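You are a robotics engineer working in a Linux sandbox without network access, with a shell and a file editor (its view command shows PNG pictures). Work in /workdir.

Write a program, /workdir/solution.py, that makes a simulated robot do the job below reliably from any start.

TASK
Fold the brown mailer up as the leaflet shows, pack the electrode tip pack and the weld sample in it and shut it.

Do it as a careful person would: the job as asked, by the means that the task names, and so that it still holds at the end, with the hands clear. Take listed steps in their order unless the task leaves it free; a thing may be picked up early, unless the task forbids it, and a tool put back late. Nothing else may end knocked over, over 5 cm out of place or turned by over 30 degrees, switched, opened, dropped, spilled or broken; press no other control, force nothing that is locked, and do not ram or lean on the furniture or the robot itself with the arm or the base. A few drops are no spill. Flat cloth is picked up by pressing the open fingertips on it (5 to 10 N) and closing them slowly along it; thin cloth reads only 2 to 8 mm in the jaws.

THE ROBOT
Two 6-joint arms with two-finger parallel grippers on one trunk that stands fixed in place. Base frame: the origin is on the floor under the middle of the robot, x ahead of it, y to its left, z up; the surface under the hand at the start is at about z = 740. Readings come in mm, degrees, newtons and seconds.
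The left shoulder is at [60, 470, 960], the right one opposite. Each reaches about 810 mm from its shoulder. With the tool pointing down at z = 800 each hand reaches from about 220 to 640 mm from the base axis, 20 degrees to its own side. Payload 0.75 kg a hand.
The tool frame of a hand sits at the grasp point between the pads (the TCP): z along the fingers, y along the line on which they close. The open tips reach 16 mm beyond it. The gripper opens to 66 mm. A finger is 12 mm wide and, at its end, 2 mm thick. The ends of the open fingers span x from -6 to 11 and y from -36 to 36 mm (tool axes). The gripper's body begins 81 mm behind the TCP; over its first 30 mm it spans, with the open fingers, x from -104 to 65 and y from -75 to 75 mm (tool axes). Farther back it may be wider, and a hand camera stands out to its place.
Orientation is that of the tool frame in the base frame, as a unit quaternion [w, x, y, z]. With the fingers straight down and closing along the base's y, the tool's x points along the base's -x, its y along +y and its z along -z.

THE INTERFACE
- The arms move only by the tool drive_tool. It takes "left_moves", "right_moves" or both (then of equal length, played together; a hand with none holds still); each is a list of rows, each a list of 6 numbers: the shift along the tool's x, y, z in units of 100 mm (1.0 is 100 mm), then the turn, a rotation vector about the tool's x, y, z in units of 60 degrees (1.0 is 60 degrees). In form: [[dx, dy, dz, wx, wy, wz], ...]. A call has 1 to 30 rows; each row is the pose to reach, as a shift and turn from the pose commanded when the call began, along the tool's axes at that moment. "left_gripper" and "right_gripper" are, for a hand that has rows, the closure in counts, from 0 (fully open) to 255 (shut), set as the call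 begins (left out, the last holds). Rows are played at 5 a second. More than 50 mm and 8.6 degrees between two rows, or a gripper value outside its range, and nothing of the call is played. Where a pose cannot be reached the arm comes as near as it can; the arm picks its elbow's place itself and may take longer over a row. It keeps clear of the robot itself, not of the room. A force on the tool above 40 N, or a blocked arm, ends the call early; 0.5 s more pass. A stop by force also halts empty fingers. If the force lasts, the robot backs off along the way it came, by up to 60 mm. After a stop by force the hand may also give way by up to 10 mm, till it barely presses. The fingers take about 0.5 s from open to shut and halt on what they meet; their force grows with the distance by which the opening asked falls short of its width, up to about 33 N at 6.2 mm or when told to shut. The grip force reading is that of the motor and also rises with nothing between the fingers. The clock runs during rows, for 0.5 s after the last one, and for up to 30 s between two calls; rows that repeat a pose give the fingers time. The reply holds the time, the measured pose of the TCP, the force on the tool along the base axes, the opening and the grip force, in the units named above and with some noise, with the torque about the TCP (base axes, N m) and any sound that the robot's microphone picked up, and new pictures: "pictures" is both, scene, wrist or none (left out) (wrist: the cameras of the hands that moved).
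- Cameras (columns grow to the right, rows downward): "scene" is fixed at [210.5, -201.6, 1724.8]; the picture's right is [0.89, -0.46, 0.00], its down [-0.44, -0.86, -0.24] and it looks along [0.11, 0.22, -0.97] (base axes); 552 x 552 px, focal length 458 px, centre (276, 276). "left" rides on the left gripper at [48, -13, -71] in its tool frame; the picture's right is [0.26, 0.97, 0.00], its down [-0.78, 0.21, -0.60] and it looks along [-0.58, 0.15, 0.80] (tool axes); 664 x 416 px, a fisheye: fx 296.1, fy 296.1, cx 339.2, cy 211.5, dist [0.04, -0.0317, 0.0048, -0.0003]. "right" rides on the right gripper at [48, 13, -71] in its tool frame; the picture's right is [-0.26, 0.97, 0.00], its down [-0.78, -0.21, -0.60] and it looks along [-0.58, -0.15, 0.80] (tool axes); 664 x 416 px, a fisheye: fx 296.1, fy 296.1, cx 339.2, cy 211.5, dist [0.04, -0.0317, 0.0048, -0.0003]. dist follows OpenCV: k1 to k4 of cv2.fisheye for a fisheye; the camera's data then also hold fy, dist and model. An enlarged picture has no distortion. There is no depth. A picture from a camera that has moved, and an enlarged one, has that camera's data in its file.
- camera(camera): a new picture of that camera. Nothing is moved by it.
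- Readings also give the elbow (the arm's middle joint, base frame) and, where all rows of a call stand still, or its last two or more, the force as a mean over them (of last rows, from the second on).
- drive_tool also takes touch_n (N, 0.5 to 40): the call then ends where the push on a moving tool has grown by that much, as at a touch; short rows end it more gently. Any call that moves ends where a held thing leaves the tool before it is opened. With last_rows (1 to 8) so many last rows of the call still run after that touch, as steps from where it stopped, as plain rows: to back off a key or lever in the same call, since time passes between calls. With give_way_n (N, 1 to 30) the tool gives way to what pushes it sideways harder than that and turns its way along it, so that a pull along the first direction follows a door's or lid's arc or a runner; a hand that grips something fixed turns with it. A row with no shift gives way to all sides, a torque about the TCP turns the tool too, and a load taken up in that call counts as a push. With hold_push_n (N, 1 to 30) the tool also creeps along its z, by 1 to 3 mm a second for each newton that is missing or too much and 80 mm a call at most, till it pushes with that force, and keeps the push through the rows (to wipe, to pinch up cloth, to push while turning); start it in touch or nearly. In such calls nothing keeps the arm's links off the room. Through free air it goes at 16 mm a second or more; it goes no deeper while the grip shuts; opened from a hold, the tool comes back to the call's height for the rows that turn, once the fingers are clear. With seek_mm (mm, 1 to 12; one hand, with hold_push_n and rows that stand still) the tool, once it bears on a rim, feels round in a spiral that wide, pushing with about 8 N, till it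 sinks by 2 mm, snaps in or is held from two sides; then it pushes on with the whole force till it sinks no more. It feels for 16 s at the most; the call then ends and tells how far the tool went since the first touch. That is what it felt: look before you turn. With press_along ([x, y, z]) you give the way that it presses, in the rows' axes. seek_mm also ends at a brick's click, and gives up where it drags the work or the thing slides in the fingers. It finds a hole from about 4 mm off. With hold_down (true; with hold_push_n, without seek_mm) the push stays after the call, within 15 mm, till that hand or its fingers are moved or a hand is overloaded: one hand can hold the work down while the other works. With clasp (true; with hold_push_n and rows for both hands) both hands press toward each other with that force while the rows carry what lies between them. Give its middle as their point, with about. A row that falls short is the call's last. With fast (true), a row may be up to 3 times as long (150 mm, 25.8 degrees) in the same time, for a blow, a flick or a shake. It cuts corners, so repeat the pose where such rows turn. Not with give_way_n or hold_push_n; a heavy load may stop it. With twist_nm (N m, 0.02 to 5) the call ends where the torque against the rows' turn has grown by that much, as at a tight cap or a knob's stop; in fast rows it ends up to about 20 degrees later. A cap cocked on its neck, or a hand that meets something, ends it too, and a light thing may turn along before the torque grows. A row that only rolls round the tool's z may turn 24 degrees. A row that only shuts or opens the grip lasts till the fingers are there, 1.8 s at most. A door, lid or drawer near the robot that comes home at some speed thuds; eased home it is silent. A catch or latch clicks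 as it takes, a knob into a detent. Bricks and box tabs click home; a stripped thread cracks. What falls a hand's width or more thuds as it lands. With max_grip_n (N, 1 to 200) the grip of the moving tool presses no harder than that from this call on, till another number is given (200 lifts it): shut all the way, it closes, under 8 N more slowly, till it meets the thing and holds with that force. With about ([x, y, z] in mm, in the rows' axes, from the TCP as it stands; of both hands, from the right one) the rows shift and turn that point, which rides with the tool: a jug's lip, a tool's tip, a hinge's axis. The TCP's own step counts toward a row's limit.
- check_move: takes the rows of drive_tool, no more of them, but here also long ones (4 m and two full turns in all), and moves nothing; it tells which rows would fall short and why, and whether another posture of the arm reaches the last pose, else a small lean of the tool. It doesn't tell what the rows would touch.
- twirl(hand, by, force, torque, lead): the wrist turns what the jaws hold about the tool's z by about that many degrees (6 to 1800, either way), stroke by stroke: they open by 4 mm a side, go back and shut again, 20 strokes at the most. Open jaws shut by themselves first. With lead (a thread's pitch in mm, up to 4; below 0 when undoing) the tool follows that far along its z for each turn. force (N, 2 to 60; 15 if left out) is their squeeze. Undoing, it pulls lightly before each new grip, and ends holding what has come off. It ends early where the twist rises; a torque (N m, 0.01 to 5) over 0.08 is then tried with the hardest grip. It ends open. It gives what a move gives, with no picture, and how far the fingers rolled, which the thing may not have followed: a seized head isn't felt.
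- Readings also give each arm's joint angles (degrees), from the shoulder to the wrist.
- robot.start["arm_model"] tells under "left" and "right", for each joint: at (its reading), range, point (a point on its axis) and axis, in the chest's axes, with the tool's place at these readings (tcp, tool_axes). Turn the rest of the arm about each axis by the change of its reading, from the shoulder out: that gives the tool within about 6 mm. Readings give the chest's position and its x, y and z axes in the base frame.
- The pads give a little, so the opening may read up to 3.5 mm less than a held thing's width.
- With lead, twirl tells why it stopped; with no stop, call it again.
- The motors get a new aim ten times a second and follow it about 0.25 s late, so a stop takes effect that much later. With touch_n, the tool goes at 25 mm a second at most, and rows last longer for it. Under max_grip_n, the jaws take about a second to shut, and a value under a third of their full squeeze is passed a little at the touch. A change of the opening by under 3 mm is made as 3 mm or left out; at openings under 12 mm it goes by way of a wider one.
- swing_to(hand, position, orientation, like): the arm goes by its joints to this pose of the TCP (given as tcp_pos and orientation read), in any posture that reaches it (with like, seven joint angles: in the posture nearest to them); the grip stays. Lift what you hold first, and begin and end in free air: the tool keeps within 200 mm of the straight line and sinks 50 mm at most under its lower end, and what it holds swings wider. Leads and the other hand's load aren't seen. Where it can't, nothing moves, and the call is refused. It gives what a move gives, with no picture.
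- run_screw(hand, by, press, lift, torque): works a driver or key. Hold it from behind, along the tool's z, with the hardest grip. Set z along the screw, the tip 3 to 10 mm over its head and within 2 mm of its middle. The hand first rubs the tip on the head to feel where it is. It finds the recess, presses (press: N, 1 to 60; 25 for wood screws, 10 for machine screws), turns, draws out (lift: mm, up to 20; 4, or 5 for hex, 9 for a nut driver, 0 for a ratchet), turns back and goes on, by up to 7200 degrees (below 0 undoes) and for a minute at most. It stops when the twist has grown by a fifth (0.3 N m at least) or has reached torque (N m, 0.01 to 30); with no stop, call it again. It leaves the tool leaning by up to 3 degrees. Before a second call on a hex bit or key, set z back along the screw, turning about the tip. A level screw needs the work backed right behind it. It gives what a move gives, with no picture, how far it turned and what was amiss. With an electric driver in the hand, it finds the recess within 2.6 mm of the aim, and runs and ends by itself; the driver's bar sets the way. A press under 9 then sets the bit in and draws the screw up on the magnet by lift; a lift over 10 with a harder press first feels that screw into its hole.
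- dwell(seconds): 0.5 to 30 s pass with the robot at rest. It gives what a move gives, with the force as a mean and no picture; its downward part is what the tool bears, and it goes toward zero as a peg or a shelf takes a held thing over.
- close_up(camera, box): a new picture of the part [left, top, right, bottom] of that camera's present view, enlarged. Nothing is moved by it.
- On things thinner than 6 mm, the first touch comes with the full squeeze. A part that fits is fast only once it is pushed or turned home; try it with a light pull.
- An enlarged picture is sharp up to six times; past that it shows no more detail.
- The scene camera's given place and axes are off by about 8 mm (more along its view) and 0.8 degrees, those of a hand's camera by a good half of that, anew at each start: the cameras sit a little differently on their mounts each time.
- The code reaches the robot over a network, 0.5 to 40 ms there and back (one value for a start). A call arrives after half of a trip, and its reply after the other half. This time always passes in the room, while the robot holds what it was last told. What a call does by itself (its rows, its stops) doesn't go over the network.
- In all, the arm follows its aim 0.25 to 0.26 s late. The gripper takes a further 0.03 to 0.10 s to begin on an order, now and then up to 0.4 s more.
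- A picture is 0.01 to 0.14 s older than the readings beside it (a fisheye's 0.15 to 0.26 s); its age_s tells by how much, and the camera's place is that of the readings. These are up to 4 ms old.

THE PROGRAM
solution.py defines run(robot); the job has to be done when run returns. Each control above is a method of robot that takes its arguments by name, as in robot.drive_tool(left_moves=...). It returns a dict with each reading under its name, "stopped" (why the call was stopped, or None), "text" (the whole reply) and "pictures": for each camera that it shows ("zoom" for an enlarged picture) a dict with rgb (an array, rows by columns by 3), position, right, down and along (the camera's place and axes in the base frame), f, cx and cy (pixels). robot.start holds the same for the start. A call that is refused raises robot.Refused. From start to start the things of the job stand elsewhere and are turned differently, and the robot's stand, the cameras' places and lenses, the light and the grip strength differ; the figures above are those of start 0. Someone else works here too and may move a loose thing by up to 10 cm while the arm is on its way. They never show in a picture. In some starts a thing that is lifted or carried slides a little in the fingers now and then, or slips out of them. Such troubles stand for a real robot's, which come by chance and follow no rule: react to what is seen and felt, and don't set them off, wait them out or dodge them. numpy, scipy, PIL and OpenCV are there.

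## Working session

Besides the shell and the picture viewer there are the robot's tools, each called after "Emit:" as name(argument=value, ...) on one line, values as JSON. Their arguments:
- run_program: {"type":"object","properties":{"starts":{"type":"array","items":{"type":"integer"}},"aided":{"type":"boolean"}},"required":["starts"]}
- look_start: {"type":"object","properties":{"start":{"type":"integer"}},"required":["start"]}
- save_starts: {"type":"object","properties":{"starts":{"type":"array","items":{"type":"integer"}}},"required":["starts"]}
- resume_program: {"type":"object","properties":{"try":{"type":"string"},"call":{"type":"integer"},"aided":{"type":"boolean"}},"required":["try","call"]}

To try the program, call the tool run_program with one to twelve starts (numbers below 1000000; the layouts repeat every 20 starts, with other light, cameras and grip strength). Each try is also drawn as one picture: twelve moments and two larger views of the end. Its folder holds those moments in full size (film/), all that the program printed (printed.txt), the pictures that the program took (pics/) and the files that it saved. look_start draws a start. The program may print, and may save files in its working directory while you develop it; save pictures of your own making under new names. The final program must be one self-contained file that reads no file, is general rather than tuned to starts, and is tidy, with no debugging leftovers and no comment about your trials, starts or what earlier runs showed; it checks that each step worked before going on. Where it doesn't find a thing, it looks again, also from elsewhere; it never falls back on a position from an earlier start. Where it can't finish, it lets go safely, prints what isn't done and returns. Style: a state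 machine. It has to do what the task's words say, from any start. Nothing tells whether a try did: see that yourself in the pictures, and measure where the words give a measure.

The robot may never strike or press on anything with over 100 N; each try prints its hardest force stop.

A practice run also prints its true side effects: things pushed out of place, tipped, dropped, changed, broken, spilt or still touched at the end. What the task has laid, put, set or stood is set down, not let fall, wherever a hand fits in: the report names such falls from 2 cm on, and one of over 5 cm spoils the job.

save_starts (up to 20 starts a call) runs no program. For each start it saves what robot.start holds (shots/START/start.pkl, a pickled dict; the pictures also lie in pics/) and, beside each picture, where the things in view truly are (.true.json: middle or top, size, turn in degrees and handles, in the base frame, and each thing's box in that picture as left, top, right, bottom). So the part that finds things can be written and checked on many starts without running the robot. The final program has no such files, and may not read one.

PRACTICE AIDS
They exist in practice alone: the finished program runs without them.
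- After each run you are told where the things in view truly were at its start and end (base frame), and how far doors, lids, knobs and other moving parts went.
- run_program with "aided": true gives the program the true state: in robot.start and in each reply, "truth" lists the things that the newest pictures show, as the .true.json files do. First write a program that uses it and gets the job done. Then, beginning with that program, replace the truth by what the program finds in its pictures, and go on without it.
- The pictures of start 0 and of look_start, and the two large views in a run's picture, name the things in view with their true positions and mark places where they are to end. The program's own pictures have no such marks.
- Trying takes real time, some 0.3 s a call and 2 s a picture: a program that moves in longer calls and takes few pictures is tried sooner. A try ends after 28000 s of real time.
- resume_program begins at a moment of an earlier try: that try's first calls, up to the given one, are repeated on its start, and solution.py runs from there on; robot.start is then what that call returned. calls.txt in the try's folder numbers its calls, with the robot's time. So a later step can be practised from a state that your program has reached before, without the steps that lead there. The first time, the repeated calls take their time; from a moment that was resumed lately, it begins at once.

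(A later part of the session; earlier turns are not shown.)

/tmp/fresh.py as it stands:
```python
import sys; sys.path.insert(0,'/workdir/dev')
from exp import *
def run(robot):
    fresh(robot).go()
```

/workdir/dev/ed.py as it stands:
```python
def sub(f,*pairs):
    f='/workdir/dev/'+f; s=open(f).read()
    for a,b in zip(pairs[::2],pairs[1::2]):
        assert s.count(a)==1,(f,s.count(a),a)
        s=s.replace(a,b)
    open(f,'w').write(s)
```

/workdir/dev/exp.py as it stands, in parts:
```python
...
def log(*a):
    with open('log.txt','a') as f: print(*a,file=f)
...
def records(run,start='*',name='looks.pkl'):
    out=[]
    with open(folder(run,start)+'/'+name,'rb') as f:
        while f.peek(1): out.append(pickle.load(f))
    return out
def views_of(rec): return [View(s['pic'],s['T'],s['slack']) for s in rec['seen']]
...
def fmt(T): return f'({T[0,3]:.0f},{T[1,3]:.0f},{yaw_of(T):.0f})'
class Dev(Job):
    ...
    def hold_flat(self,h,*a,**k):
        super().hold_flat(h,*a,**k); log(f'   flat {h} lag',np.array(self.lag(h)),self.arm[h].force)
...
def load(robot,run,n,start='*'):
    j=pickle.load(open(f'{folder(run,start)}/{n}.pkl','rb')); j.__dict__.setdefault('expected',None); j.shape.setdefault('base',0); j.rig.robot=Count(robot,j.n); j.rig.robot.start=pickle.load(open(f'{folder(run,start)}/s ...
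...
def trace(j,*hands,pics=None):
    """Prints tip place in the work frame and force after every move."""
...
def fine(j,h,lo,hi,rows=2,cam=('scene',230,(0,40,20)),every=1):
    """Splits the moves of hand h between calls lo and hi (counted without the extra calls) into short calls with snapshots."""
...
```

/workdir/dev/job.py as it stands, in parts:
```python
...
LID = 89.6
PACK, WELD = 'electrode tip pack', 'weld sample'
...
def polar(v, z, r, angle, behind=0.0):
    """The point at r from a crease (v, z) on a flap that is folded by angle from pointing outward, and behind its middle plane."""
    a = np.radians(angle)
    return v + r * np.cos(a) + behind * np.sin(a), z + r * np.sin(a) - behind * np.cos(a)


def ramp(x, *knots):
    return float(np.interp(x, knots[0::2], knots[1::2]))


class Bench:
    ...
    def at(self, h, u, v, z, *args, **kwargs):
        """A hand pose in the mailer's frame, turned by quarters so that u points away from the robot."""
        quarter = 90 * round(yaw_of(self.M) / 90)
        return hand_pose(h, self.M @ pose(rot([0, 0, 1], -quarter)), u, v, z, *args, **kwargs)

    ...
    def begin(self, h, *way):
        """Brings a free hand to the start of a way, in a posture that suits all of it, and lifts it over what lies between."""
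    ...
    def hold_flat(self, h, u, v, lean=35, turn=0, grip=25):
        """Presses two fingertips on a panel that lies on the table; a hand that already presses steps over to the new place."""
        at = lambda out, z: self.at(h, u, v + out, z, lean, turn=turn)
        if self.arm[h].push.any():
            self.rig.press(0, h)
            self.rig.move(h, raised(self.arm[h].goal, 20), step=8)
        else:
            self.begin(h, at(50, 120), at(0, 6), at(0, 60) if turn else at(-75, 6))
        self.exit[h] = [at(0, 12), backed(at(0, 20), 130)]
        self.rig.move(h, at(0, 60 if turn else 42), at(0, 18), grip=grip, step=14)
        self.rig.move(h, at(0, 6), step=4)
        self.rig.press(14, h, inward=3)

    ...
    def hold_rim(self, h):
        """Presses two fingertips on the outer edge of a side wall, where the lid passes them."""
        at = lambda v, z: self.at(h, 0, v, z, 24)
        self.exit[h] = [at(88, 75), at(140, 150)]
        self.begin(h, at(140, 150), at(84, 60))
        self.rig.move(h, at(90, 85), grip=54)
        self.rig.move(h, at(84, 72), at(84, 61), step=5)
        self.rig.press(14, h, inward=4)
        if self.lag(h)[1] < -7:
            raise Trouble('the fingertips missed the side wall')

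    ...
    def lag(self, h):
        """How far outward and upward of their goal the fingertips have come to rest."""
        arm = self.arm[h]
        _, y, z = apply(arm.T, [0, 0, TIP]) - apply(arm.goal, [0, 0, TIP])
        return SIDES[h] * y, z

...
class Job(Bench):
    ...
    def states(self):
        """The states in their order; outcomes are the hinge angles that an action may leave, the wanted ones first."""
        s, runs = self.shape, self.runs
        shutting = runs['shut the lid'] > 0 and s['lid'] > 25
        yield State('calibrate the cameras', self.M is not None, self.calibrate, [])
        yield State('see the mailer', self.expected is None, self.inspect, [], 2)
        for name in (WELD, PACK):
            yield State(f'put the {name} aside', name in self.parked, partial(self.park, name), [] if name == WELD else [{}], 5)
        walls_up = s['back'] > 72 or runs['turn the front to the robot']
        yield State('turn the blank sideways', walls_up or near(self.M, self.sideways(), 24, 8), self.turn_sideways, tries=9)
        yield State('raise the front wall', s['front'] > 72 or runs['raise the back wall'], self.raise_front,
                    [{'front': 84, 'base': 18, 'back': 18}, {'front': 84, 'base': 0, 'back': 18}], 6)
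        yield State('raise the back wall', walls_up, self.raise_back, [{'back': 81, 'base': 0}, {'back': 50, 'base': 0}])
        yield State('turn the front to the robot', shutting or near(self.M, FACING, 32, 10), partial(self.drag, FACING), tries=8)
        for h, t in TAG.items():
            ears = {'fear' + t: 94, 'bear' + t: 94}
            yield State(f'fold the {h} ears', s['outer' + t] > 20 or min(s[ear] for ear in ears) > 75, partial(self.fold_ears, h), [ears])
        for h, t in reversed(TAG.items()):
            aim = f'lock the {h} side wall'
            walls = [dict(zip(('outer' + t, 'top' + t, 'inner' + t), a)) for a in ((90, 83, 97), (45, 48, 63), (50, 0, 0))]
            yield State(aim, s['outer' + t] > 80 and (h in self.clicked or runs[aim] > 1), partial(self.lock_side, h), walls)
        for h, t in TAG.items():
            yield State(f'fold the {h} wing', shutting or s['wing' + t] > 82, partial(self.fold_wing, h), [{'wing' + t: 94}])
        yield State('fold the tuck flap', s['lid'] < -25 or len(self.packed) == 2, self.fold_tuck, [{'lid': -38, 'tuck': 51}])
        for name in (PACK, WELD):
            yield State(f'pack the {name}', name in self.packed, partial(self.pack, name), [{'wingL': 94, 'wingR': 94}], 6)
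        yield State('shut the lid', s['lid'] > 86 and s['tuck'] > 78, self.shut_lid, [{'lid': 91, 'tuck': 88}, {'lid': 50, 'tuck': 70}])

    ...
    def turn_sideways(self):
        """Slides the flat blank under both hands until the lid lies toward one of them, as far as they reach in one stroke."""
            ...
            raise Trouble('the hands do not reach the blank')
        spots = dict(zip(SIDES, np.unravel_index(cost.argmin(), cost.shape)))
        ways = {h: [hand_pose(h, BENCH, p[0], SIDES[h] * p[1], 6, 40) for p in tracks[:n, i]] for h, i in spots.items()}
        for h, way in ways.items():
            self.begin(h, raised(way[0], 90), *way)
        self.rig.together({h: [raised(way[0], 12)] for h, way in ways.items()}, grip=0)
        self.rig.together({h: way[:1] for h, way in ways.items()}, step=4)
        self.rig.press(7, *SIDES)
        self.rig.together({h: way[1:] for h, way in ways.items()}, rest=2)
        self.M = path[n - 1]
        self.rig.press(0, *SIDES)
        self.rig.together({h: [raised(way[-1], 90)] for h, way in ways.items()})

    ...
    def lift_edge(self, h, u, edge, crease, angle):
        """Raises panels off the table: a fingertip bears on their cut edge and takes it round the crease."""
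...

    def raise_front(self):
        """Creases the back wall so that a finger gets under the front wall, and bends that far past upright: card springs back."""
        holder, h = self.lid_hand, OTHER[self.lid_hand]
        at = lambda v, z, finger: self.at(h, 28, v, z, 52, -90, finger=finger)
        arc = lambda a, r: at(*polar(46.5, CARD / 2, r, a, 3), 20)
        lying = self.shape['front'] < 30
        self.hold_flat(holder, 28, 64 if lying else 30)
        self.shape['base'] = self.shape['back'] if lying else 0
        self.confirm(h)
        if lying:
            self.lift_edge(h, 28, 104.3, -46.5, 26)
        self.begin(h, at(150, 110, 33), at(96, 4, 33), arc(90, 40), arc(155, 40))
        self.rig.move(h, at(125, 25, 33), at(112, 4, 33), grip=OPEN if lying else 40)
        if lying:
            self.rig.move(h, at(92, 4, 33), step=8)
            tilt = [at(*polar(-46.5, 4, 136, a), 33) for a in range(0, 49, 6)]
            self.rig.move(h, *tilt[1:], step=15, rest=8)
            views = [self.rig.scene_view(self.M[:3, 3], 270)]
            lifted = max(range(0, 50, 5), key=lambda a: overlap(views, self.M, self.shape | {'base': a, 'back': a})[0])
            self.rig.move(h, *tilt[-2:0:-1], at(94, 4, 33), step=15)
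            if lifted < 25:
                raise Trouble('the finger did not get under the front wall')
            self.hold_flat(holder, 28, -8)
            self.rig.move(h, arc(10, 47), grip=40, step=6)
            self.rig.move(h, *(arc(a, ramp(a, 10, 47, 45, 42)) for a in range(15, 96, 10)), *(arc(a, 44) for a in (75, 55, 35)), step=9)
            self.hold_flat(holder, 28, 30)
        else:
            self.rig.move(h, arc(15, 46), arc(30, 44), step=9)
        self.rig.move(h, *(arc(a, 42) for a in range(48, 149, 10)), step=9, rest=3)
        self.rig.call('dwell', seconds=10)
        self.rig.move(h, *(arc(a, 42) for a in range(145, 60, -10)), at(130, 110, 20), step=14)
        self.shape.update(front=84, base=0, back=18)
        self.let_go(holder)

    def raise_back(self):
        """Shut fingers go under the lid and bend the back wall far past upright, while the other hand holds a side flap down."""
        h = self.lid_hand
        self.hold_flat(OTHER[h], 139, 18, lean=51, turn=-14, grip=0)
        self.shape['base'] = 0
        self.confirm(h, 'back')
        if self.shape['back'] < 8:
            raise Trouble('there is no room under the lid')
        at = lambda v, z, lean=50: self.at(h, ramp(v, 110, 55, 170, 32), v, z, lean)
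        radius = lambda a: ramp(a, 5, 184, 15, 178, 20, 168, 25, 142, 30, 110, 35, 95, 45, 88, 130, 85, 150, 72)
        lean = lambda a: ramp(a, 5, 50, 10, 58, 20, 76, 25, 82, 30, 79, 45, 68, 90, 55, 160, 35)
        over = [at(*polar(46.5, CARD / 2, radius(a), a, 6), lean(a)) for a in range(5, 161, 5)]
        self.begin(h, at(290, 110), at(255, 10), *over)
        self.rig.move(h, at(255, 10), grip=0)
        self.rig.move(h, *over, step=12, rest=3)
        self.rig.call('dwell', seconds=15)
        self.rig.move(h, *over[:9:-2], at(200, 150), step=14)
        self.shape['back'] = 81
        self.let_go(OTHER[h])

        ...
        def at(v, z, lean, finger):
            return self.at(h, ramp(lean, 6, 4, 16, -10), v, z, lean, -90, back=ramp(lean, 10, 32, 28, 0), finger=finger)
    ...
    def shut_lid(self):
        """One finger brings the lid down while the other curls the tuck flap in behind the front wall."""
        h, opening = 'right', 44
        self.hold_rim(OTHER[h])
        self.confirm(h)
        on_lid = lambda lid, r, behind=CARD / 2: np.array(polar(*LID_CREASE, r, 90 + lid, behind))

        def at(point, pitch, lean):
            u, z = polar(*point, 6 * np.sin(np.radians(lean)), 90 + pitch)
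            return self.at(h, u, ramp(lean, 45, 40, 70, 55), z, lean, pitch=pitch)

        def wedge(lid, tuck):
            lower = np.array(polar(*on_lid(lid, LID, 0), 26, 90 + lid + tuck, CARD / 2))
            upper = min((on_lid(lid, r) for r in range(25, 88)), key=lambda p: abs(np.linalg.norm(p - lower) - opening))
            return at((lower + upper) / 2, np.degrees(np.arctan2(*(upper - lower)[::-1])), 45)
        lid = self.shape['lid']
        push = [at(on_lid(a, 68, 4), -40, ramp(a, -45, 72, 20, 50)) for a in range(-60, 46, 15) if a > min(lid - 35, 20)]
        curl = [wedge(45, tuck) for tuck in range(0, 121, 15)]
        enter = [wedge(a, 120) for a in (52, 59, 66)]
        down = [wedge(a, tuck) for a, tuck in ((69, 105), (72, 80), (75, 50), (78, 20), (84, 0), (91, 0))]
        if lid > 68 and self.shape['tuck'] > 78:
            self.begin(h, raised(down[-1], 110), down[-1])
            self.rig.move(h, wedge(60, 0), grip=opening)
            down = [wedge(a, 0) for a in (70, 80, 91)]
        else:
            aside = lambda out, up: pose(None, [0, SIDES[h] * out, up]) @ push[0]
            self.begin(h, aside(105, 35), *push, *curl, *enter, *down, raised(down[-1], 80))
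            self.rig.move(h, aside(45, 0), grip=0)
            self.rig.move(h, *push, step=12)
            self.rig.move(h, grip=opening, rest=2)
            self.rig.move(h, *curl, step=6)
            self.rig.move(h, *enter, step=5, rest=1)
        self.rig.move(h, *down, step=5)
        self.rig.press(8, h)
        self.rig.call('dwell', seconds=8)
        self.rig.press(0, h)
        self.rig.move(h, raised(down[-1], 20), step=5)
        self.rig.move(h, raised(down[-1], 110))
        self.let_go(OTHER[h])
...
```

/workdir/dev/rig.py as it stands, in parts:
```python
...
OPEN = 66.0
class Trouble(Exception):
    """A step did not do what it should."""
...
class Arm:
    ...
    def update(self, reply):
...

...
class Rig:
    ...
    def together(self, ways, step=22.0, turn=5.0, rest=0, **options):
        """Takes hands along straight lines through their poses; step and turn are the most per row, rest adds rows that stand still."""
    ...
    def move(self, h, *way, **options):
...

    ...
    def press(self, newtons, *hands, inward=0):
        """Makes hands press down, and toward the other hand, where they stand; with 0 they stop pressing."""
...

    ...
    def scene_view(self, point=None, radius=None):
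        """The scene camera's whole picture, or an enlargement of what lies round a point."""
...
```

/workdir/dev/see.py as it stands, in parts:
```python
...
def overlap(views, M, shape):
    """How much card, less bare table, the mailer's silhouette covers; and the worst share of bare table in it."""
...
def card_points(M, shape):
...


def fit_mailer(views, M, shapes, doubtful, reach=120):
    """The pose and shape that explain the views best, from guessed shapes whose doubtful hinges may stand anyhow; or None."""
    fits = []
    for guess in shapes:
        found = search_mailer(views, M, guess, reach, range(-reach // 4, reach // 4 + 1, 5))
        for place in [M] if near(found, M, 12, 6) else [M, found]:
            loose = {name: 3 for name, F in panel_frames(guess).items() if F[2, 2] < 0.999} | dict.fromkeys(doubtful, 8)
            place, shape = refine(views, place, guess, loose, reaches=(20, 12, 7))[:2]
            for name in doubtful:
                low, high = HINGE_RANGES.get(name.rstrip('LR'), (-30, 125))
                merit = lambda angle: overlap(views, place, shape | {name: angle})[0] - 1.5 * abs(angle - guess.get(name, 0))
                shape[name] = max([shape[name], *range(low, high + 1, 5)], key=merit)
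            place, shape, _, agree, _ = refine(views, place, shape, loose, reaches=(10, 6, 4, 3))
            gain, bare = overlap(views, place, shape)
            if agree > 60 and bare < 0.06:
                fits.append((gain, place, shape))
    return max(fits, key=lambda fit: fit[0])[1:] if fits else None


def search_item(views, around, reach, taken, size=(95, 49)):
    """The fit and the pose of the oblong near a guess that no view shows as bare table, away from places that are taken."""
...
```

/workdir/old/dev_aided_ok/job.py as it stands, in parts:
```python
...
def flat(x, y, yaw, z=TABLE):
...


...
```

View /workdir/view/a.png

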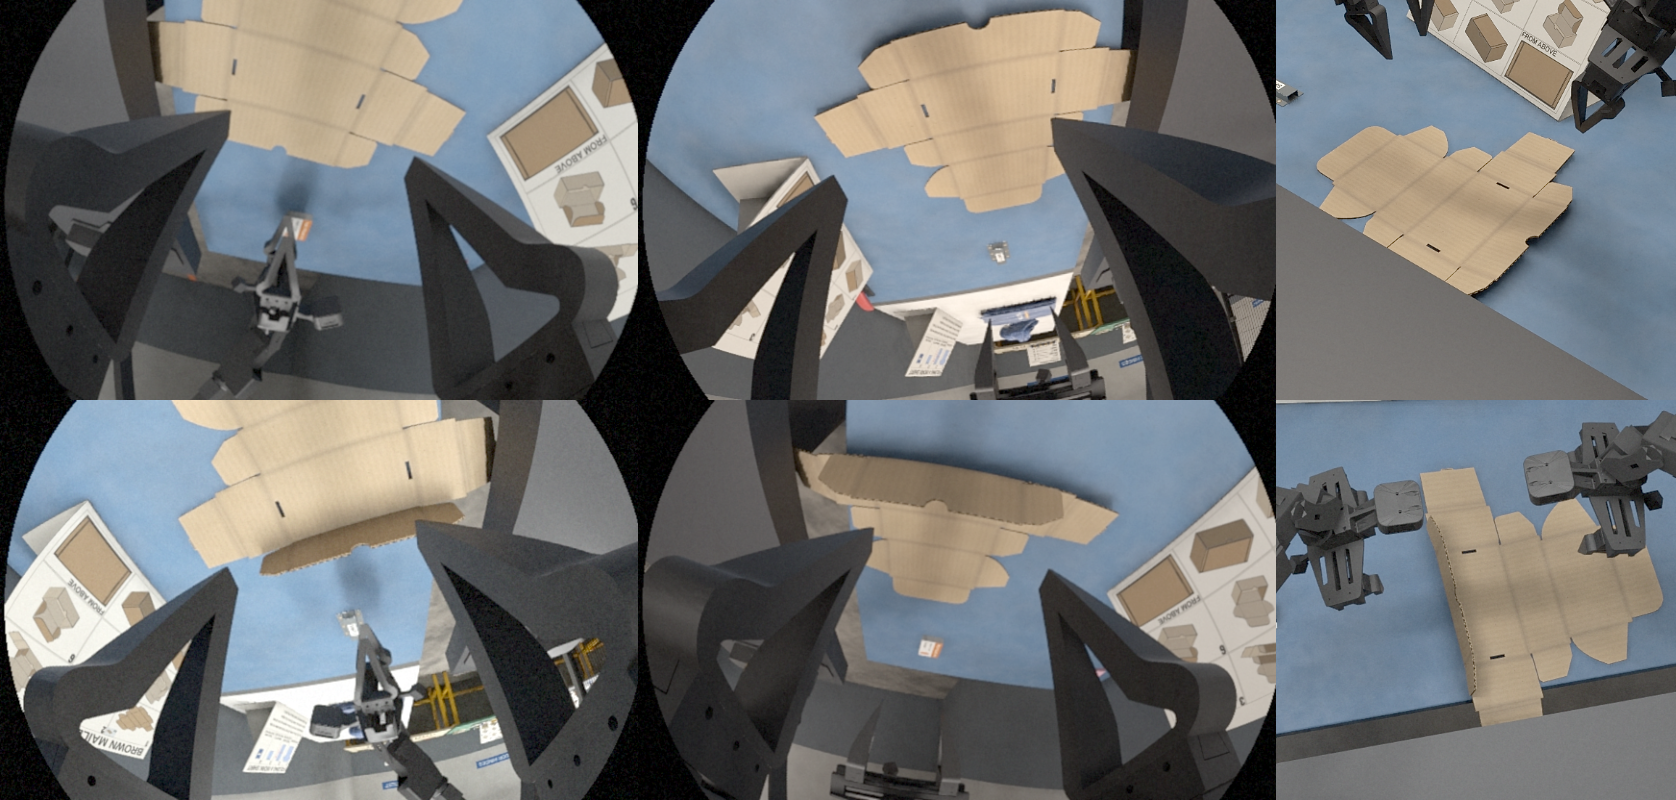

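```bash
cd /workdir; python3 - <<'E'
import sys; sys.path.insert(0,'dev')
from ed import sub
sub('see.py',"""            if agree > 60 and bare < 0.06:
                fits.append((gain, place, shape))""","""            if agree > 60 and bare < 0.06:
                fits.append((gain - 1.5 * sum(abs(shape[name] - guess[name]) for name in doubtful), place, shape))""")
sub('job.py',
"""[{'front': 84, 'base': 18, 'back': 18}, {'front': 84, 'base': 0, 'back': 18}], 6)""","""[{'front': 84, 'base': 4, 'back': 4}], 6)""",
"""            self.rig.move(h, at(92, 4, 33), step=8)
            tilt = [at(*polar(-46.5, 4, 136, a), 33) for a in range(0, 49, 6)]
            self.rig.move(h, *tilt[1:], step=15, rest=8)
            views = [self.rig.scene_view(self.M[:3, 3], 270)]
            lifted = max(range(0, 50, 5), key=lambda a: overlap(views, self.M, self.shape | {'base': a, 'back': a})[0])
            self.rig.move(h, *tilt[-2:0:-1], at(94, 4, 33), step=15)
            if lifted < 25:
                raise Trouble('the finger did not get under the front wall')
            self.hold_flat(holder, 28, -8)
""","""            self.pry(h, at, 104.3, -46.5, 24)
            self.hold_flat(holder, 28, -8)
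""",
"""    def raise_front(self):""","""    def pry(self, h, at, edge, crease, angle):
        \"\"\"Slips the lower finger under an edge that stands a little off the table, and bends the crease behind it.\"\"\"
        arc = [at(*polar(crease, 4, edge - crease - 14, a), 33) for a in range(0, angle + 1, 6)]
        self.rig.move(h, at(edge + 20, 25, 33), at(edge + 8, 4, 33), grip=OPEN)
        self.rig.move(h, at(edge - 12, 4, 33), step=8)
        if self.lag(h)[0] > 5:
            raise Trouble('the finger did not get under the card')
        self.rig.move(h, *arc[1:], step=15, rest=10)
        self.rig.move(h, *arc[-2:0:-1], at(edge - 10, 4, 33), step=15)

    def raise_front(self):""",
"""        self.rig.move(h, at(125, 25, 33), at(112, 4, 33), grip=OPEN if lying else 40)
        if lying:
""","""        if lying:
""",
"""            self.rig.move(h, arc(15, 46), arc(30, 44), step=9)
""","""            self.rig.move(h, at(125, 25, 33), at(112, 4, 33), grip=40)
            self.rig.move(h, arc(15, 46), arc(30, 44), step=9)
""",
"self.lift_edge(h, 28, 104.3, -46.5, 26)","self.lift_edge(h, 28, 104.3, -46.5, 23)",
"self.shape.update(front=84, base=0, back=18)","self.shape.update(front=84, base=0, back=4)",
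"""        if self.shape['back'] < 8:
            raise Trouble('there is no room under the lid')
""","""        if self.shape['back'] < 13:
            low = lambda v, z, finger: self.at(h, 20, v, z, 52, -90, finger=finger)
            self.begin(h, low(290, 110, 33), low(233, 4, 33), low(180, 130, 33))
            self.pry(h, low, 245.2, 46.5, 42)
            self.rig.move(h, low(275, 10, 33), low(300, 90, 33))
            self.shape['back'] = 16
""",
"at(0, 60 if turn else 42), at(0, 18), grip=grip, step=14)","at(0, 60 if turn else 28), at(0, 18), grip=grip)")
from exp import *
R=records(49,8)
r=[r for r in R if r['kind']=='pick'][2]
for s in r['seen']: print([(t['centre'],t['yaw']) for t in s['truth'] if t['name']==PACK])
V=views_of(r); it=r['item']; it=flat(*it[:2,3],0); f,T=search_item(V,it,120,card_points(r['M'],r['shape'])); print(f,fmt(T),fmt(it))
E
cat > solution.py <<'E'
import sys; sys.path.insert(0,'/workdir/dev')
from exp import *
def run(robot):
    j=load(robot,49,104,8)
    trace(j,'left','right')
    fine(j,'right',110,110,3,('scene',330,(0,40,20)))
    try: j.turn_sideways()
    except Trouble as t: log(t)
    for a in j.arm.values(): log(a.q)
E
```

```text
[([404.0, -386.0, 748.0], -90.0)]
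[([404.0, -386.0, 748.0], -90.0)]
0.9555551 (405,-386,90) (400,-385,0)
```

Emit:
resume_program(try="049_start8", call=104)

```text
start 8: the program ran to its end; ended at 133 s after 17 calls; force stops 0; side effects: none; picture: runs/050_start8/film.png
truly, at the start (base frame, mm): brown mailer middle [381.0, 1.0, 741.0], turned -121.0 degrees; electrode tip pack middle [359.0, -276.0, 748.0], turned -173.0 degrees; brown mailer inside top [384.0, -1.0, 743.0], turned -121.0 degrees; weld sample middle [481.0, 359.0, 748.0], turned 69.0 degrees; brown mailer left front ear middle [369.0, 125.0, 741.0], turned to -0.0 degrees (shut 90.0, open 0.0); brown mailer left wall top middle [456.0, 125.0, 741.0], turned to -0.0 degrees (shut 90.0, open 0.0); brown mailer left outer wall middle [439.0, 97.0, 741.0], turned to -0.0 degrees (shut 90.0, open 0.0); brown mailer left inner wall middle [472.0, 151.0, 741.0], turned to -0.0 degrees (shut 90.0, open 0.0); brown mailer front wall middle [316.0, 40.0, 741.0], turned to 0.0 degrees (shut 90.0, open 0.0); brown mailer right wall top middle [305.0, -123.0, 741.0], turned to -0.0 degrees (shut 90.0, open 0.0); brown mailer right outer wall middle [322.0, -96.0, 741.0], turned to -0.0 degrees (shut 90.0, open 0.0); brown mailer right inner wall middle [289.0, -150.0, 741.0], turned to -0.0 degrees (shut 90.0, open 0.0); brown mailer left back ear middle [496.0, 48.0, 741.0], turned to 0.0 degrees (shut 90.0, open 0.0); brown mailer right back ear middle [392.0, -123.0, 741.0], turned to 0.0 degrees (shut 90.0, open 0.0); brown mailer right front ear middle [266.0, -46.0, 741.0], turned to -0.0 degrees (shut 90.0, open 0.0); brown mailer right lid wing middle [460.0, -156.0, 741.0], turned to 0.0 degrees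 (shut 90.0, open 0.0)
truly, at the end (base frame, mm): brown mailer middle [370.0, 48.0, 742.0], turned -165.0 degrees; electrode tip pack middle [404.0, -386.0, 748.0], turned -90.0 degrees; brown mailer inside top [371.0, 45.0, 743.0], turned -165.0 degrees; weld sample middle [395.0, 390.0, 748.0], turned 91.0 degrees; brown mailer right back ear middle [292.0, -49.0, 742.0], turned to 0.3 degrees (shut 90.0, open 0.0); brown mailer left front ear middle [448.0, 145.0, 742.0], turned to 0.3 degrees (shut 90.0, open 0.0); brown mailer right outer wall middle [261.0, 20.0, 742.0], turned to 0.3 degrees (shut 90.0, open 0.0); brown mailer front wall middle [351.0, 121.0, 742.0], turned to -0.0 degrees (shut 90.0, open 0.0); brown mailer right wall top middle [230.0, 12.0, 742.0], turned to -0.0 degrees (shut 90.0, open 0.0); brown mailer back wall middle [390.0, -25.0, 741.0], turned to 0.0 degrees (shut 90.0, open 0.0); brown mailer left outer wall middle [479.0, 77.0, 742.0], turned to 0.0 degrees (shut 90.0, open 0.0); brown mailer right lid wing middle [318.0, -119.0, 742.0], turned to 0.3 degrees (shut 90.0, open 0.0); brown mailer right inner wall middle [200.0, 4.0, 742.0], turned to 0.0 degrees (shut 90.0, open 0.0); brown mailer left wall top middle [510.0, 85.0, 742.0], turned to -0.0 degrees (shut 90.0, open 0.0); brown mailer right front ear middle [255.0, 94.0, 742.0], turned to 0.3 degrees (shut 90.0, open 0.0); brown mailer lid middle [408.0, -96.0, 742.0], turned to 0.0 degrees (shut 90.0, open 0.0)
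truly, parts that move: brown mailer left front ear turns from 90 (shut) to 0 (open) degrees: -0 at the start, -0 to 0.3 on the way, 0.3 at the end; brown mailer left wall top turns from 90 (shut) to 0 (open) degrees: -0 at the start, -0 to -0 on the way, -0 at the end; brown mailer left outer wall turns from 90 (shut) to 0 (open) degrees: -0 at the start, -0 to 0.2 on the way, 0 at the end; brown mailer left inner wall turns from 90 (shut) to 0 (open) degrees: -0 at the start, -0 to -0 on the way, -0 at the end; brown mailer front wall turns from 90 (shut) to 0 (open) degrees: 0 at the start, 0 to 0 on the way, -0 at the end; brown mailer right wall top turns from 90 (shut) to 0 (open) degrees: -0 at the start, -0 to -0 on the way, -0 at the end; brown mailer right outer wall turns from 90 (shut) to 0 (open) degrees: -0 at the start, -0 to 0.3 on the way, 0.3 at the end; brown mailer right inner wall turns from 90 (shut) to 0 (open) degrees: -0 at the start, -0 to -0 on the way, 0 at the end
```

```bash
cd /workdir; cat runs/050_start8/log.txt | cut -c1-170 | head -40
```

```text
107 l [-70  49  20] e[ 2 -1  2] F[-4  5  5] o0 r [ 77 -48  18] e[2 2 0] F[-10  -7   5] o0
108 l [-70  50   8] e[2 0 2] F[-8  7  7] o0 r [ 77 -47   9] e[2 3 3] F[-9 -7  9] o0
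109 l [-70  51   8] e[2 1 2] F[ 7 -6 10] o0 r [ 77 -47   8] e[2 3 2] F[11  9  6] o0
110 l [-72  68   8] e[-3 -8  2] F[-10   0  14] o0 r [ 55 -59   9] e[ 7 -1  3] F[10  2  1] o0
[111] 110.0
112 l [-62  92   8] e[-1 -5  2] F[-12   4  16] o0 r [ 25 -64   9] e[ 9 -2  3] F[10  3  1] o0
[113] 110.3
114 l [-52 111   8] e[ 0 -3  2] F[-13   5  16] o0 r [ -9 -61   9] e[8 0 3] F[10  3  1] o0
[115] 110.6
116 l [-41 125   8] e[0 1 2] F[-11   6  14] o0 r [-41 -50   9] e[11  4  3] F[  0 -10  15] o0
[117] 110.9
118 l [-37 128   7] e[1 2 1] F[-11   7  16] o0 r [-52 -46   8] e[12  3  2] F[ -1 -14  17] o0
[119] 110.12
120 l [52 73  8] e[2 1 2] F[3 0 8] o0 r [-42 -76   8] e[ 8 -1  2] F[4 0 7] o0
121 l [49 72 98] e[-1  0  2] F[-1  0 -7] o0 r [-49 -74  96] e[1 1 0] F[-1 -2 -6] o0
[  29.8   26.2  105.2   56.2   43.3 -101.6]
[ 53.7  25.1 107.7  60.   24.9 -86.9]
```

```bash
cd /workdir; python3 - <<'E'
import sys; sys.path.insert(0,'dev')
from ed import sub
sub('job.py',"self.rig.together({h: way[1:] for h, way in ways.items()}, rest=2)","self.rig.together({h: way[1:] for h, way in ways.items()}, step=10, rest=2)")
E
cat > solution.py <<'E'
import sys; sys.path.insert(0,'/workdir/dev')
from exp import *
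def run(robot):
    j=load(robot,49,552,8)
    trace(j,'left','right')
    fine(j,'right',562,568,4,('scene',170,(0,0,50)))
    try: j.shut_lid()
    except Trouble as t: log(t)
E
```

```text
(no output)
```

Emit:
resume_program(try="049_start8", call=552, aided=true)

```text
start 8: the program ran to its end; ended at 830 s after 51 calls; force stops 1, the hardest at 40 N; side effects: none; picture: runs/051_start8/film.png
truly, at the start (base frame, mm): brown mailer middle [381.0, 1.0, 741.0], turned -121.0 degrees; electrode tip pack middle [359.0, -276.0, 748.0], turned -173.0 degrees; brown mailer inside top [384.0, -1.0, 743.0], turned -121.0 degrees; weld sample middle [481.0, 359.0, 748.0], turned 69.0 degrees; brown mailer left front ear middle [369.0, 125.0, 741.0], turned to -0.0 degrees (shut 90.0, open 0.0); brown mailer left wall top middle [456.0, 125.0, 741.0], turned to -0.0 degrees (shut 90.0, open 0.0); brown mailer left outer wall middle [439.0, 97.0, 741.0], turned to -0.0 degrees (shut 90.0, open 0.0); brown mailer left inner wall middle [472.0, 151.0, 741.0], turned to -0.0 degrees (shut 90.0, open 0.0); brown mailer front wall middle [316.0, 40.0, 741.0], turned to 0.0 degrees (shut 90.0, open 0.0); brown mailer right wall top middle [305.0, -123.0, 741.0], turned to -0.0 degrees (shut 90.0, open 0.0); brown mailer right outer wall middle [322.0, -96.0, 741.0], turned to -0.0 degrees (shut 90.0, open 0.0); brown mailer right inner wall middle [289.0, -150.0, 741.0], turned to -0.0 degrees (shut 90.0, open 0.0); brown mailer left back ear middle [496.0, 48.0, 741.0], turned to 0.0 degrees (shut 90.0, open 0.0); brown mailer right back ear middle [392.0, -123.0, 741.0], turned to 0.0 degrees (shut 90.0, open 0.0); brown mailer right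 front ear middle [266.0, -46.0, 741.0], turned to -0.0 degrees (shut 90.0, open 0.0); brown mailer right lid wing middle [460.0, -156.0, 741.0], turned to 0.0 degrees (shut 90.0, open 0.0)
truly, at the end (base frame, mm): brown mailer middle [294.0, 15.0, 741.0], turned -136.0 degrees; electrode tip pack middle [294.0, 15.0, 751.0], turned -135.0 degrees; brown mailer inside top [297.0, 13.0, 743.0], turned -136.0 degrees; weld sample middle [293.0, 15.0, 767.0], turned 45.0 degrees; brown mailer tuck flap middle [314.0, -5.0, 906.0], turned to 49.7 degrees (shut 90.0, open 0.0); brown mailer lid middle [326.0, -18.0, 844.0], turned to -2.2 degrees (shut 90.0, open 0.0); brown mailer right lid wing middle [261.0, -52.0, 845.0], turned to 93.5 degrees (shut 90.0, open 0.0); brown mailer left lid wing middle [362.0, 46.0, 845.0], turned to 94.7 degrees (shut 90.0, open 0.0); brown mailer left wall top middle [351.0, 72.0, 800.0], turned to 82.0 degrees (shut 90.0, open 0.0); brown mailer left front ear middle [332.0, 90.0, 769.0], turned to 89.5 degrees (shut 90.0, open 0.0); brown mailer left outer wall middle [353.0, 74.0, 771.0], turned to 89.6 degrees (shut 90.0, open 0.0); brown mailer left inner wall middle [348.0, 69.0, 772.0], turned to 97.2 degrees (shut 90.0, open 0.0); brown mailer back wall middle [326.0, -17.0, 771.0], turned to 90.9 degrees (shut 90.0, open 0.0); brown mailer right wall top middle [237.0, -41.0, 800.0], turned to 79.0 degrees (shut 90.0, open 0.0); brown mailer left back ear middle [369.0, 53.0, 769.0], turned to 89.4 degrees (shut 90.0, open 0.0); brown mailer right back ear middle [255.0, -59.0, 769.0], turned to 89.4 degrees (shut 90.0, open 0.0)
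truly, parts that move: brown mailer left front ear turns from 90 (shut) to 0 (open) degrees: -0 at the start, -18 to 172 on the way, 89.5 at the end; brown mailer left wall top turns from 90 (shut) to 0 (open) degrees: -0 at the start, -0 to 99 on the way, 82 at the end; brown mailer left outer wall turns from 90 (shut) to 0 (open) degrees: -0 at the start, -0.2 to 90.6 on the way, 89.6 at the end; brown mailer left inner wall turns from 90 (shut) to 0 (open) degrees: -0 at the start, -0 to 109.7 on the way, 97.2 at the end; brown mailer front wall turns from 90 (shut) to 0 (open) degrees: 0 at the start, -0.3 to 142.8 on the way, 89.5 at the end; brown mailer right wall top turns from 90 (shut) to 0 (open) degrees: -0 at the start, -18 to 90.3 on the way, 79 at the end; brown mailer right outer wall turns from 90 (shut) to 0 (open) degrees: -0 at the start, -0 to 90.6 on the way, 89.6 at the end; brown mailer right inner wall turns from 90 (shut) to 0 (open) degrees: -0 at the start, -1.1 to 110.1 on the way, 100.1 at the end
```

```bash
cd /workdir; cat runs/051_start8/log.txt | sed -E 's/ (bear|fear|inner|outer|top)[LR]=[-0-9]+//g' | cut -c1-130 | head -70
```

```text
554 l [ 0 89 86] e[ 0 -1  1] F[-8  8  2] o54 r [   6 -122  228] e[ 1 -2  6] F[-8 -7 -3] o66
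555 l [-1 83 60] e[-1 -1 -1] F[2 0 6] o54 r [   6 -122  228] e[ 1 -1  6] F[-7 -6 -1] o66
556 l [-1 83 60] e[-1 -1 -1] F[ 8 -5  8] o54 r [   6 -122  228] e[ 1 -1  6] F[-7 -6 -2] o66
   see[559] 2 (384,7,-87) err [0.3 0.1] -0.5/82/97
561 l [-2 83 60] e[-1 -1 -1] F[ 6 -4  8] o54 r [ 110 -100   91] e[ 1  0 -3] F[-14  -7   5] o0
562 l [-2 83 60] e[-2 -1 -1] F[ 8 -6  8] o54 r [113 -56  91] e[ 0 -1 -3] F[-15  -8   6] o0
[563] 562.0 back=89 front=89 lid=-37 tuck=50 wingL=95 wingR=94
564 l [-2 83 60] e[-2 -1 -1] F[ 6 -6  9] o54 r [ 88 -55 111] e[-1 -2 -9] F[16  7 -8] o0
[565] 562.4 front=89 lid=-30 tuck=50 wingL=95 wingR=94
566 l [-2 84 60] e[-2  0 -1] F[ 7 -5  9] o54 r [ 56 -51 122] e[ 1 -4 -9] F[15  6 -7] o0
[567] 562.8 front=89 lid=-5 tuck=50 wingL=95 wingR=94
568 l [-3 84 59] e[-3  1 -2] F[ 2 -3  6] o54 r [ 21 -46 118] e[ 1 -3 -6] F[16  9 -5] o0
[569] 562.12 back=91 lid=2 tuck=50 wingL=95 wingR=94
570 l [-4 85 58] e[-4  1 -3] F[ 2 -2  4] o54 r [  6 -45 110] e[ 1 -2 -4] F[15  7 -5] o0
[571] 562.16 back=91 tuck=50 wingL=95 wingR=94
572 l [-4 86 57] e[-4  2 -4] F[ 2 -1  4] o54 r [  5 -44 110] e[ 0 -1 -4] F[14  8 -6] o44
[573] 563.0 back=91 lid=-4 tuck=50 wingL=95 wingR=94
574 l [-4 86 57] e[-4  2 -4] F[2 0 3] o54 r [-10 -43 122] e[ 1 -2 -4] F[-1 -1 -7] o44
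[575] 564.0 back=91 front=89 tuck=50 wingL=95 wingR=94
576 l [-5 86 56] e[-5  2 -5] F[1 0 2] o54 r [-17 -42 121] e[ 1 -2 -5] F[14  8 -4] o44
[577] 564.4 back=91 front=90 lid=4 tuck=50 wingL=95 wingR=94
578 l [-5 86 56] e[-5  2 -5] F[1 0 3] o54 r [-18 -42 116] e[ 2 -2 -2] F[13  7 -4] o44
[579] 564.8 back=91 front=90 lid=7 tuck=50 wingL=95 wingR=94
580 l [-6 87 56] e[-6  3 -5] F[0 1 3] o54 r [-12 -41 104] e[ 1 -1 -3] F[ 2 -1  4] o44
[581] 564.12 back=91 lid=5 tuck=50 wingL=95 wingR=94
582 l [-6 87 55] e[-6  3 -6] F[-1  1  2] o54 r [ -1 -41  96] e[ 0 -1 -2] F[-12  -8   2] o44
[583] 564.16 back=91 lid=-6 tuck=50 wingL=95 wingR=94
584 l [-6 87 55] e[-6  3 -6] F[0 1 3] o54 r [ -8 -40  86] e[1 0 1] F[11  7 -5] o44
[585] 565.0 back=91 lid=6 tuck=50 wingL=95 wingR=94
586 l [-6 87 55] e[-6  3 -6] F[-1  1  2] o54 r [-10 -41  79] e[ 2 -1  1] F[ 8  7 -5] o44
[587] 565.4 back=91 lid=12 tuck=50 wingL=95 wingR=94
588 l [-6 87 55] e[-6  3 -6] F[-1  0  2] o54 r [-26 -42  76] e[ 2 -2  1] F[ 8  7 -7] o44
[589] 566.0 back=91 lid=7 tuck=50 wingL=95 wingR=94
590 l [-7 87 54] e[-7  3 -7] F[-1  2  2] o54 r [-38 -41  80] e[ 3 -1  2] F[-7 -8  5] o44
[591] 566.4 back=91 lid=2 tuck=50 wingL=95 wingR=94
592 l [-7 87 54] e[-7  3 -7] F[-2  2  2] o54 r [-41 -42  74] e[ 4 -2 -1] F[-9 -8  3] o44
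[593] 566.8 back=91 tuck=50 wingL=95 wingR=94
594 l [-7 87 54] e[-7  3 -7] F[-1  2  1] o54 r [-43 -40  65] e[3 0 2] F[ 9  6 -5] o44
[595] 566.12 back=91 tuck=50 wingL=95 wingR=94
596 l [-7 87 54] e[-7  3 -7] F[-1  1  3] o54 r [-49 -45  54] e[-2 -5 -9] F[1 0 4] o44
[597] 567.0 back=91 lid=-2 wingL=95 wingR=94
599 l [-7 88 53] e[-7  4 -8] F[-1  2  2] o54 r [-46 -40  62] e[ 0  0 -1] F[-1 -1 -6] o44
600 l [-7 88 53] e[-7  4 -8] F[0 1 1] o54 r [-45 -40  84] e[1 0 1] F[ 0  0 -8] o44
601 l [-8 88 53] e[-7  4 -8] F[-1  3  1] o54 r [-45 -41 174] e[ 1 -1  1] F[-2 -1 -6] o44
602 l [ 1 84 60] e[ 1  0 -1] F[-2  0 -6] o54 r [-45 -41 175] e[ 1 -1  2] F[-1  0 -6] o44
603 l [  2 140 148] e[ 2  0 -2] F[ 9 -7 -3] o54 r [-45 -40 176] e[2 0 3] F[ 0  0 -6] o44
```

View /workdir/runs/051_start8/film.png

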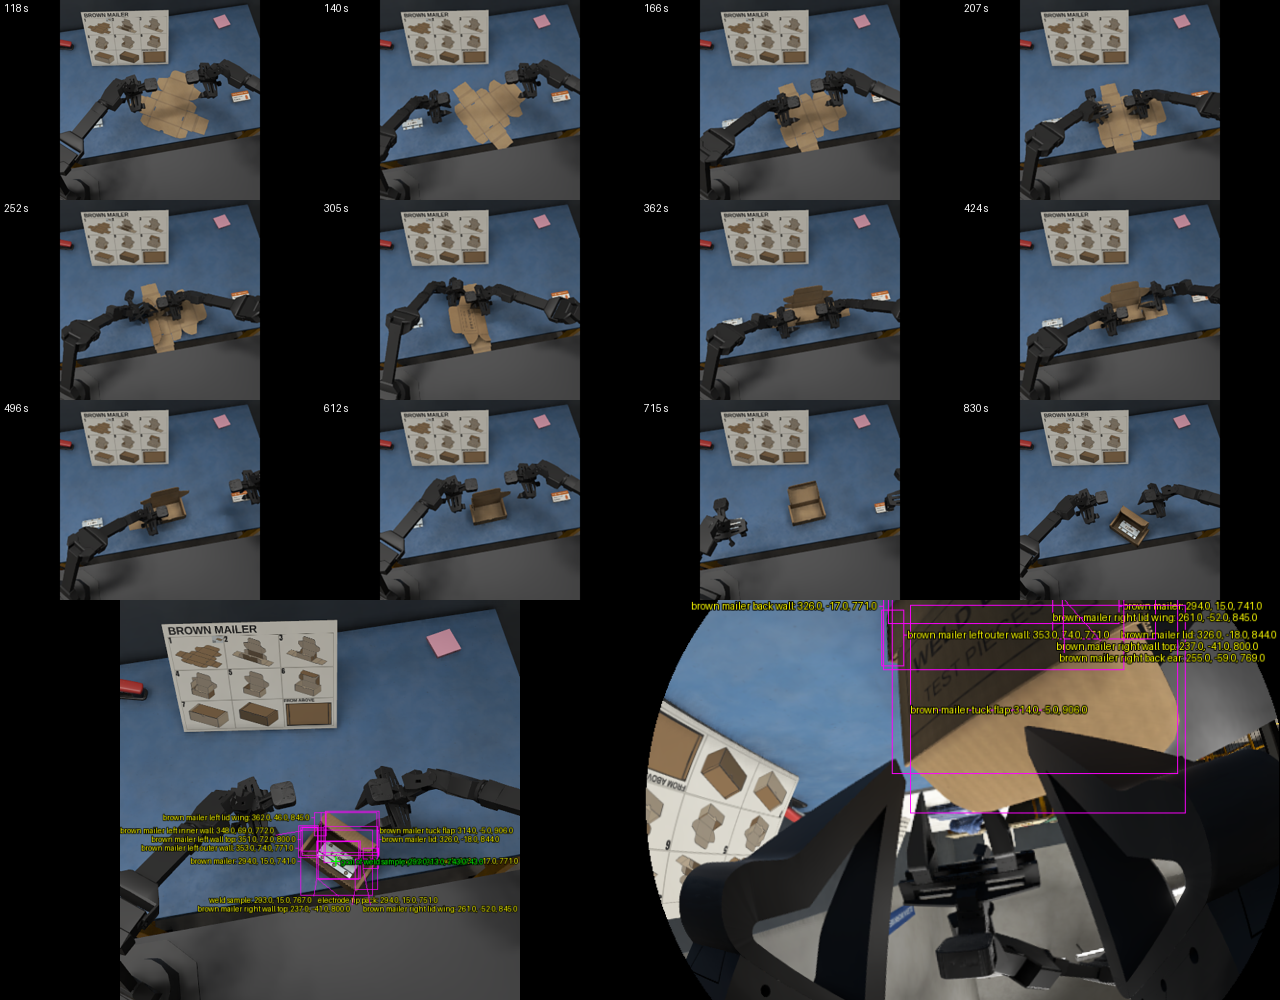

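```bash
cd /workdir; ls runs/051_start8/pics | grep png | tr '\n' ' '; python3 - <<'E'
import cv2,glob,numpy as np
f=sorted(glob.glob('/workdir/runs/051_start8/pics/*zoom*.png'))[1:9]
ims=[cv2.resize((255*(cv2.imread(x)/255.)**.7).astype(np.uint8),(430,430),interpolation=cv2.INTER_AREA) for x in f]
cv2.imwrite('/workdir/view/a.png',np.vstack([np.hstack(ims[:4]),np.hstack(ims[4:8])]))
E
```

```text
607_zoom.png 613_right.png 614_zoom.png 618_zoom.png 621_zoom.png 623_zoom.png 625_zoom.png 627_zoom.png 629_zoom.png 631_zoom.png 633_zoom.png 635_zoom.png 637_zoom.png 639_zoom.png 641_zoom.png 643_zoom.png 645_zoom.png 647_zoom.png 649_zoom.png 651_zoom.png 653_zoom.png 
```

View /workdir/view/a.png

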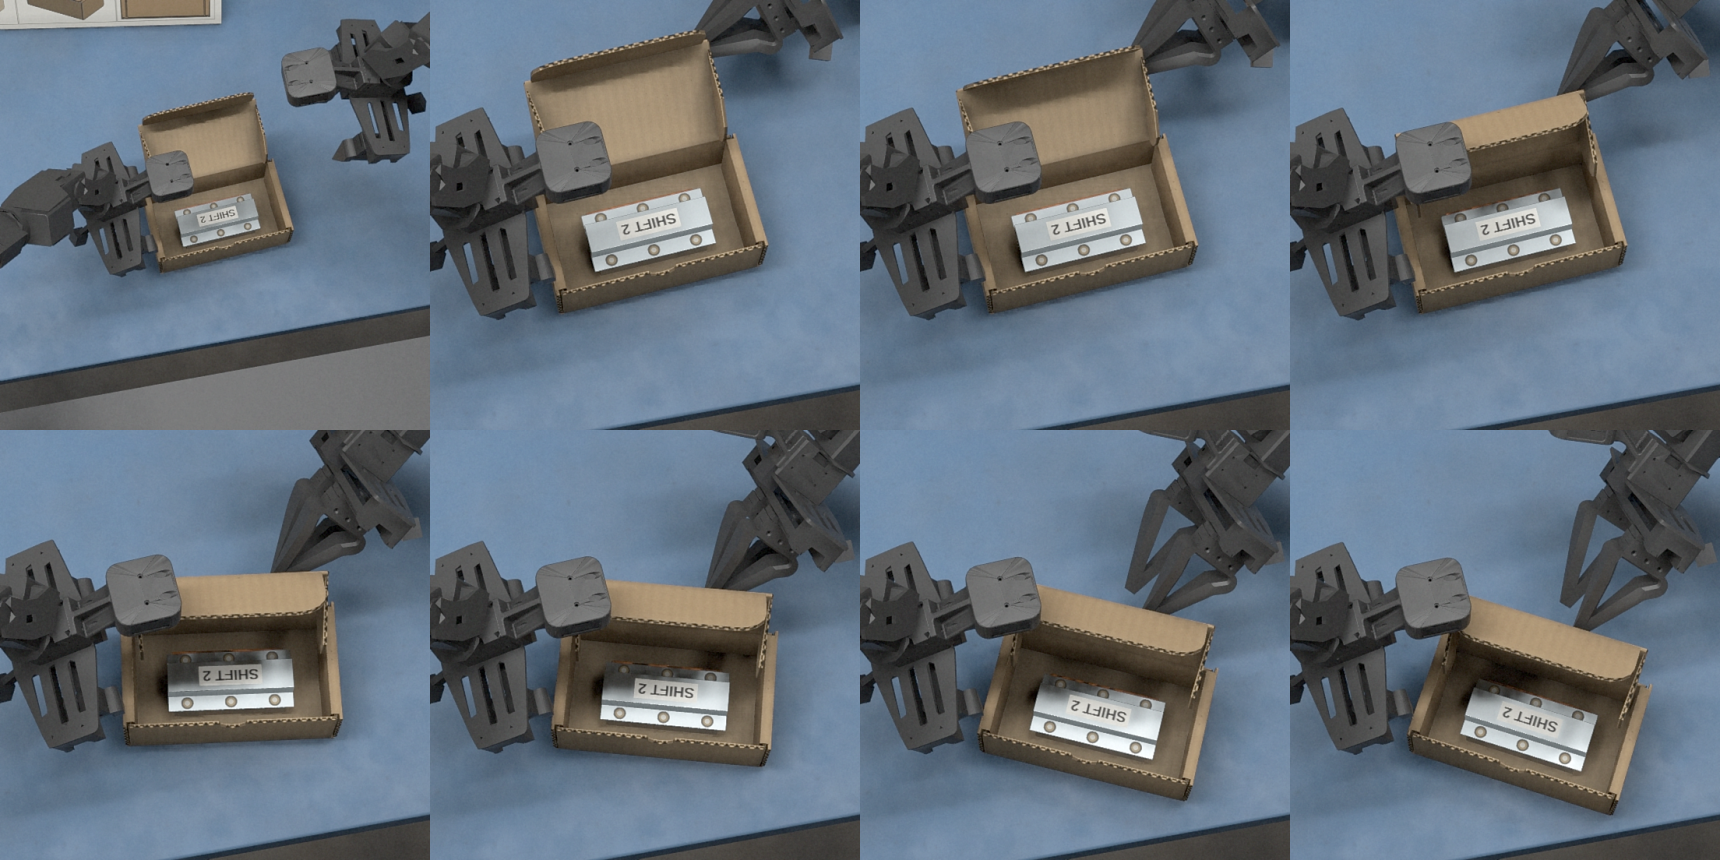

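```bash
cd /workdir; python3 - <<'E'
import sys; sys.path.insert(0,'dev')
from ed import sub
sub('job.py',
"""        self.exit[h] = [at(88, 75), at(140, 150)]
        self.begin(h, at(140, 150), at(84, 60))
        self.rig.move(h, at(90, 85), grip=54)
        self.rig.move(h, at(84, 72), at(84, 61), step=5)
        self.rig.press(14, h, inward=4)
""","""        self.exit[h] = [at(86, 75), at(140, 150)]
        self.begin(h, at(140, 150), at(82, 60))
        self.rig.move(h, at(88, 85), grip=60)
        self.rig.move(h, at(82, 72), at(82, 61), step=5)
        self.rig.press(20, h, inward=4)
""",
"""        def wedge(lid, tuck):
            lower = np.array(polar(*on_lid(lid, LID, 0), 26, 90 + lid + tuck, CARD / 2))
""","""        def shove(lid):
            pitch = ramp(lid, -10, -40, 45, -12)
            return at(polar(*on_tuck(lid, 58), opening / 2, pitch), pitch, ramp(lid, -45, 72, 30, 45))

        def wedge(lid, tuck):
            lower = on_tuck(lid, tuck)
""",
"""r, 90 + lid, behind))
""","""r, 90 + lid, behind))
        on_tuck = lambda lid, tuck: np.array(polar(*on_lid(lid, LID, 0), 26, 90 + lid + tuck, CARD / 2))
""",
"""        push = [at(on_lid(a, 68, 4), -40, ramp(a, -45, 72, 20, 50)) for a in range(-60, 46, 15) if a > min(lid - 35, 20)]
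        curl = [wedge(45, tuck) for tuck in range(0, 121, 15)]
""","""        push = [shove(a) for a in range(-60, 31, 10) if a > min(lid - 30, 10)]
        curl = [wedge(45, tuck) for tuck in range(60, 121, 15)]
""",
"""            self.rig.move(h, aside(45, 0), grip=0)
            self.rig.move(h, *push, step=12)
            self.rig.move(h, grip=opening, rest=2)
""","""            self.rig.move(h, aside(45, 0), grip=opening)
            self.rig.move(h, *push, step=12)
""")
E
cp solution.py /tmp/res.py; cp /tmp/fresh.py solution.py; python3 dev/dry.py 1 v | grep -e shut_lid -e '!' -e raise_ ; cp /tmp/res.py solution.py; sed -i 's/562,568,4/562,566,5/' solution.py
```

```text
   raise_front/lift_edge r: hands=38
   raise_front r: rail-table=17 hands=26
   raise_back/hold_flat r: cam-table=13
   raise_back l: finger-tuck=0 cam-table=7 finger-lid=1 rail-tuck=2 cam-tuck=2 finger-wingR=4
   raise_back/let_go r: cam-table=13
   shut_lid/hold_rim l: finger-wingL=10
   shut_lid r: finger-lid=8 finger-tuck=0 finger-wingR=2
   shut_lid/let_go l: finger-wingL=10
```

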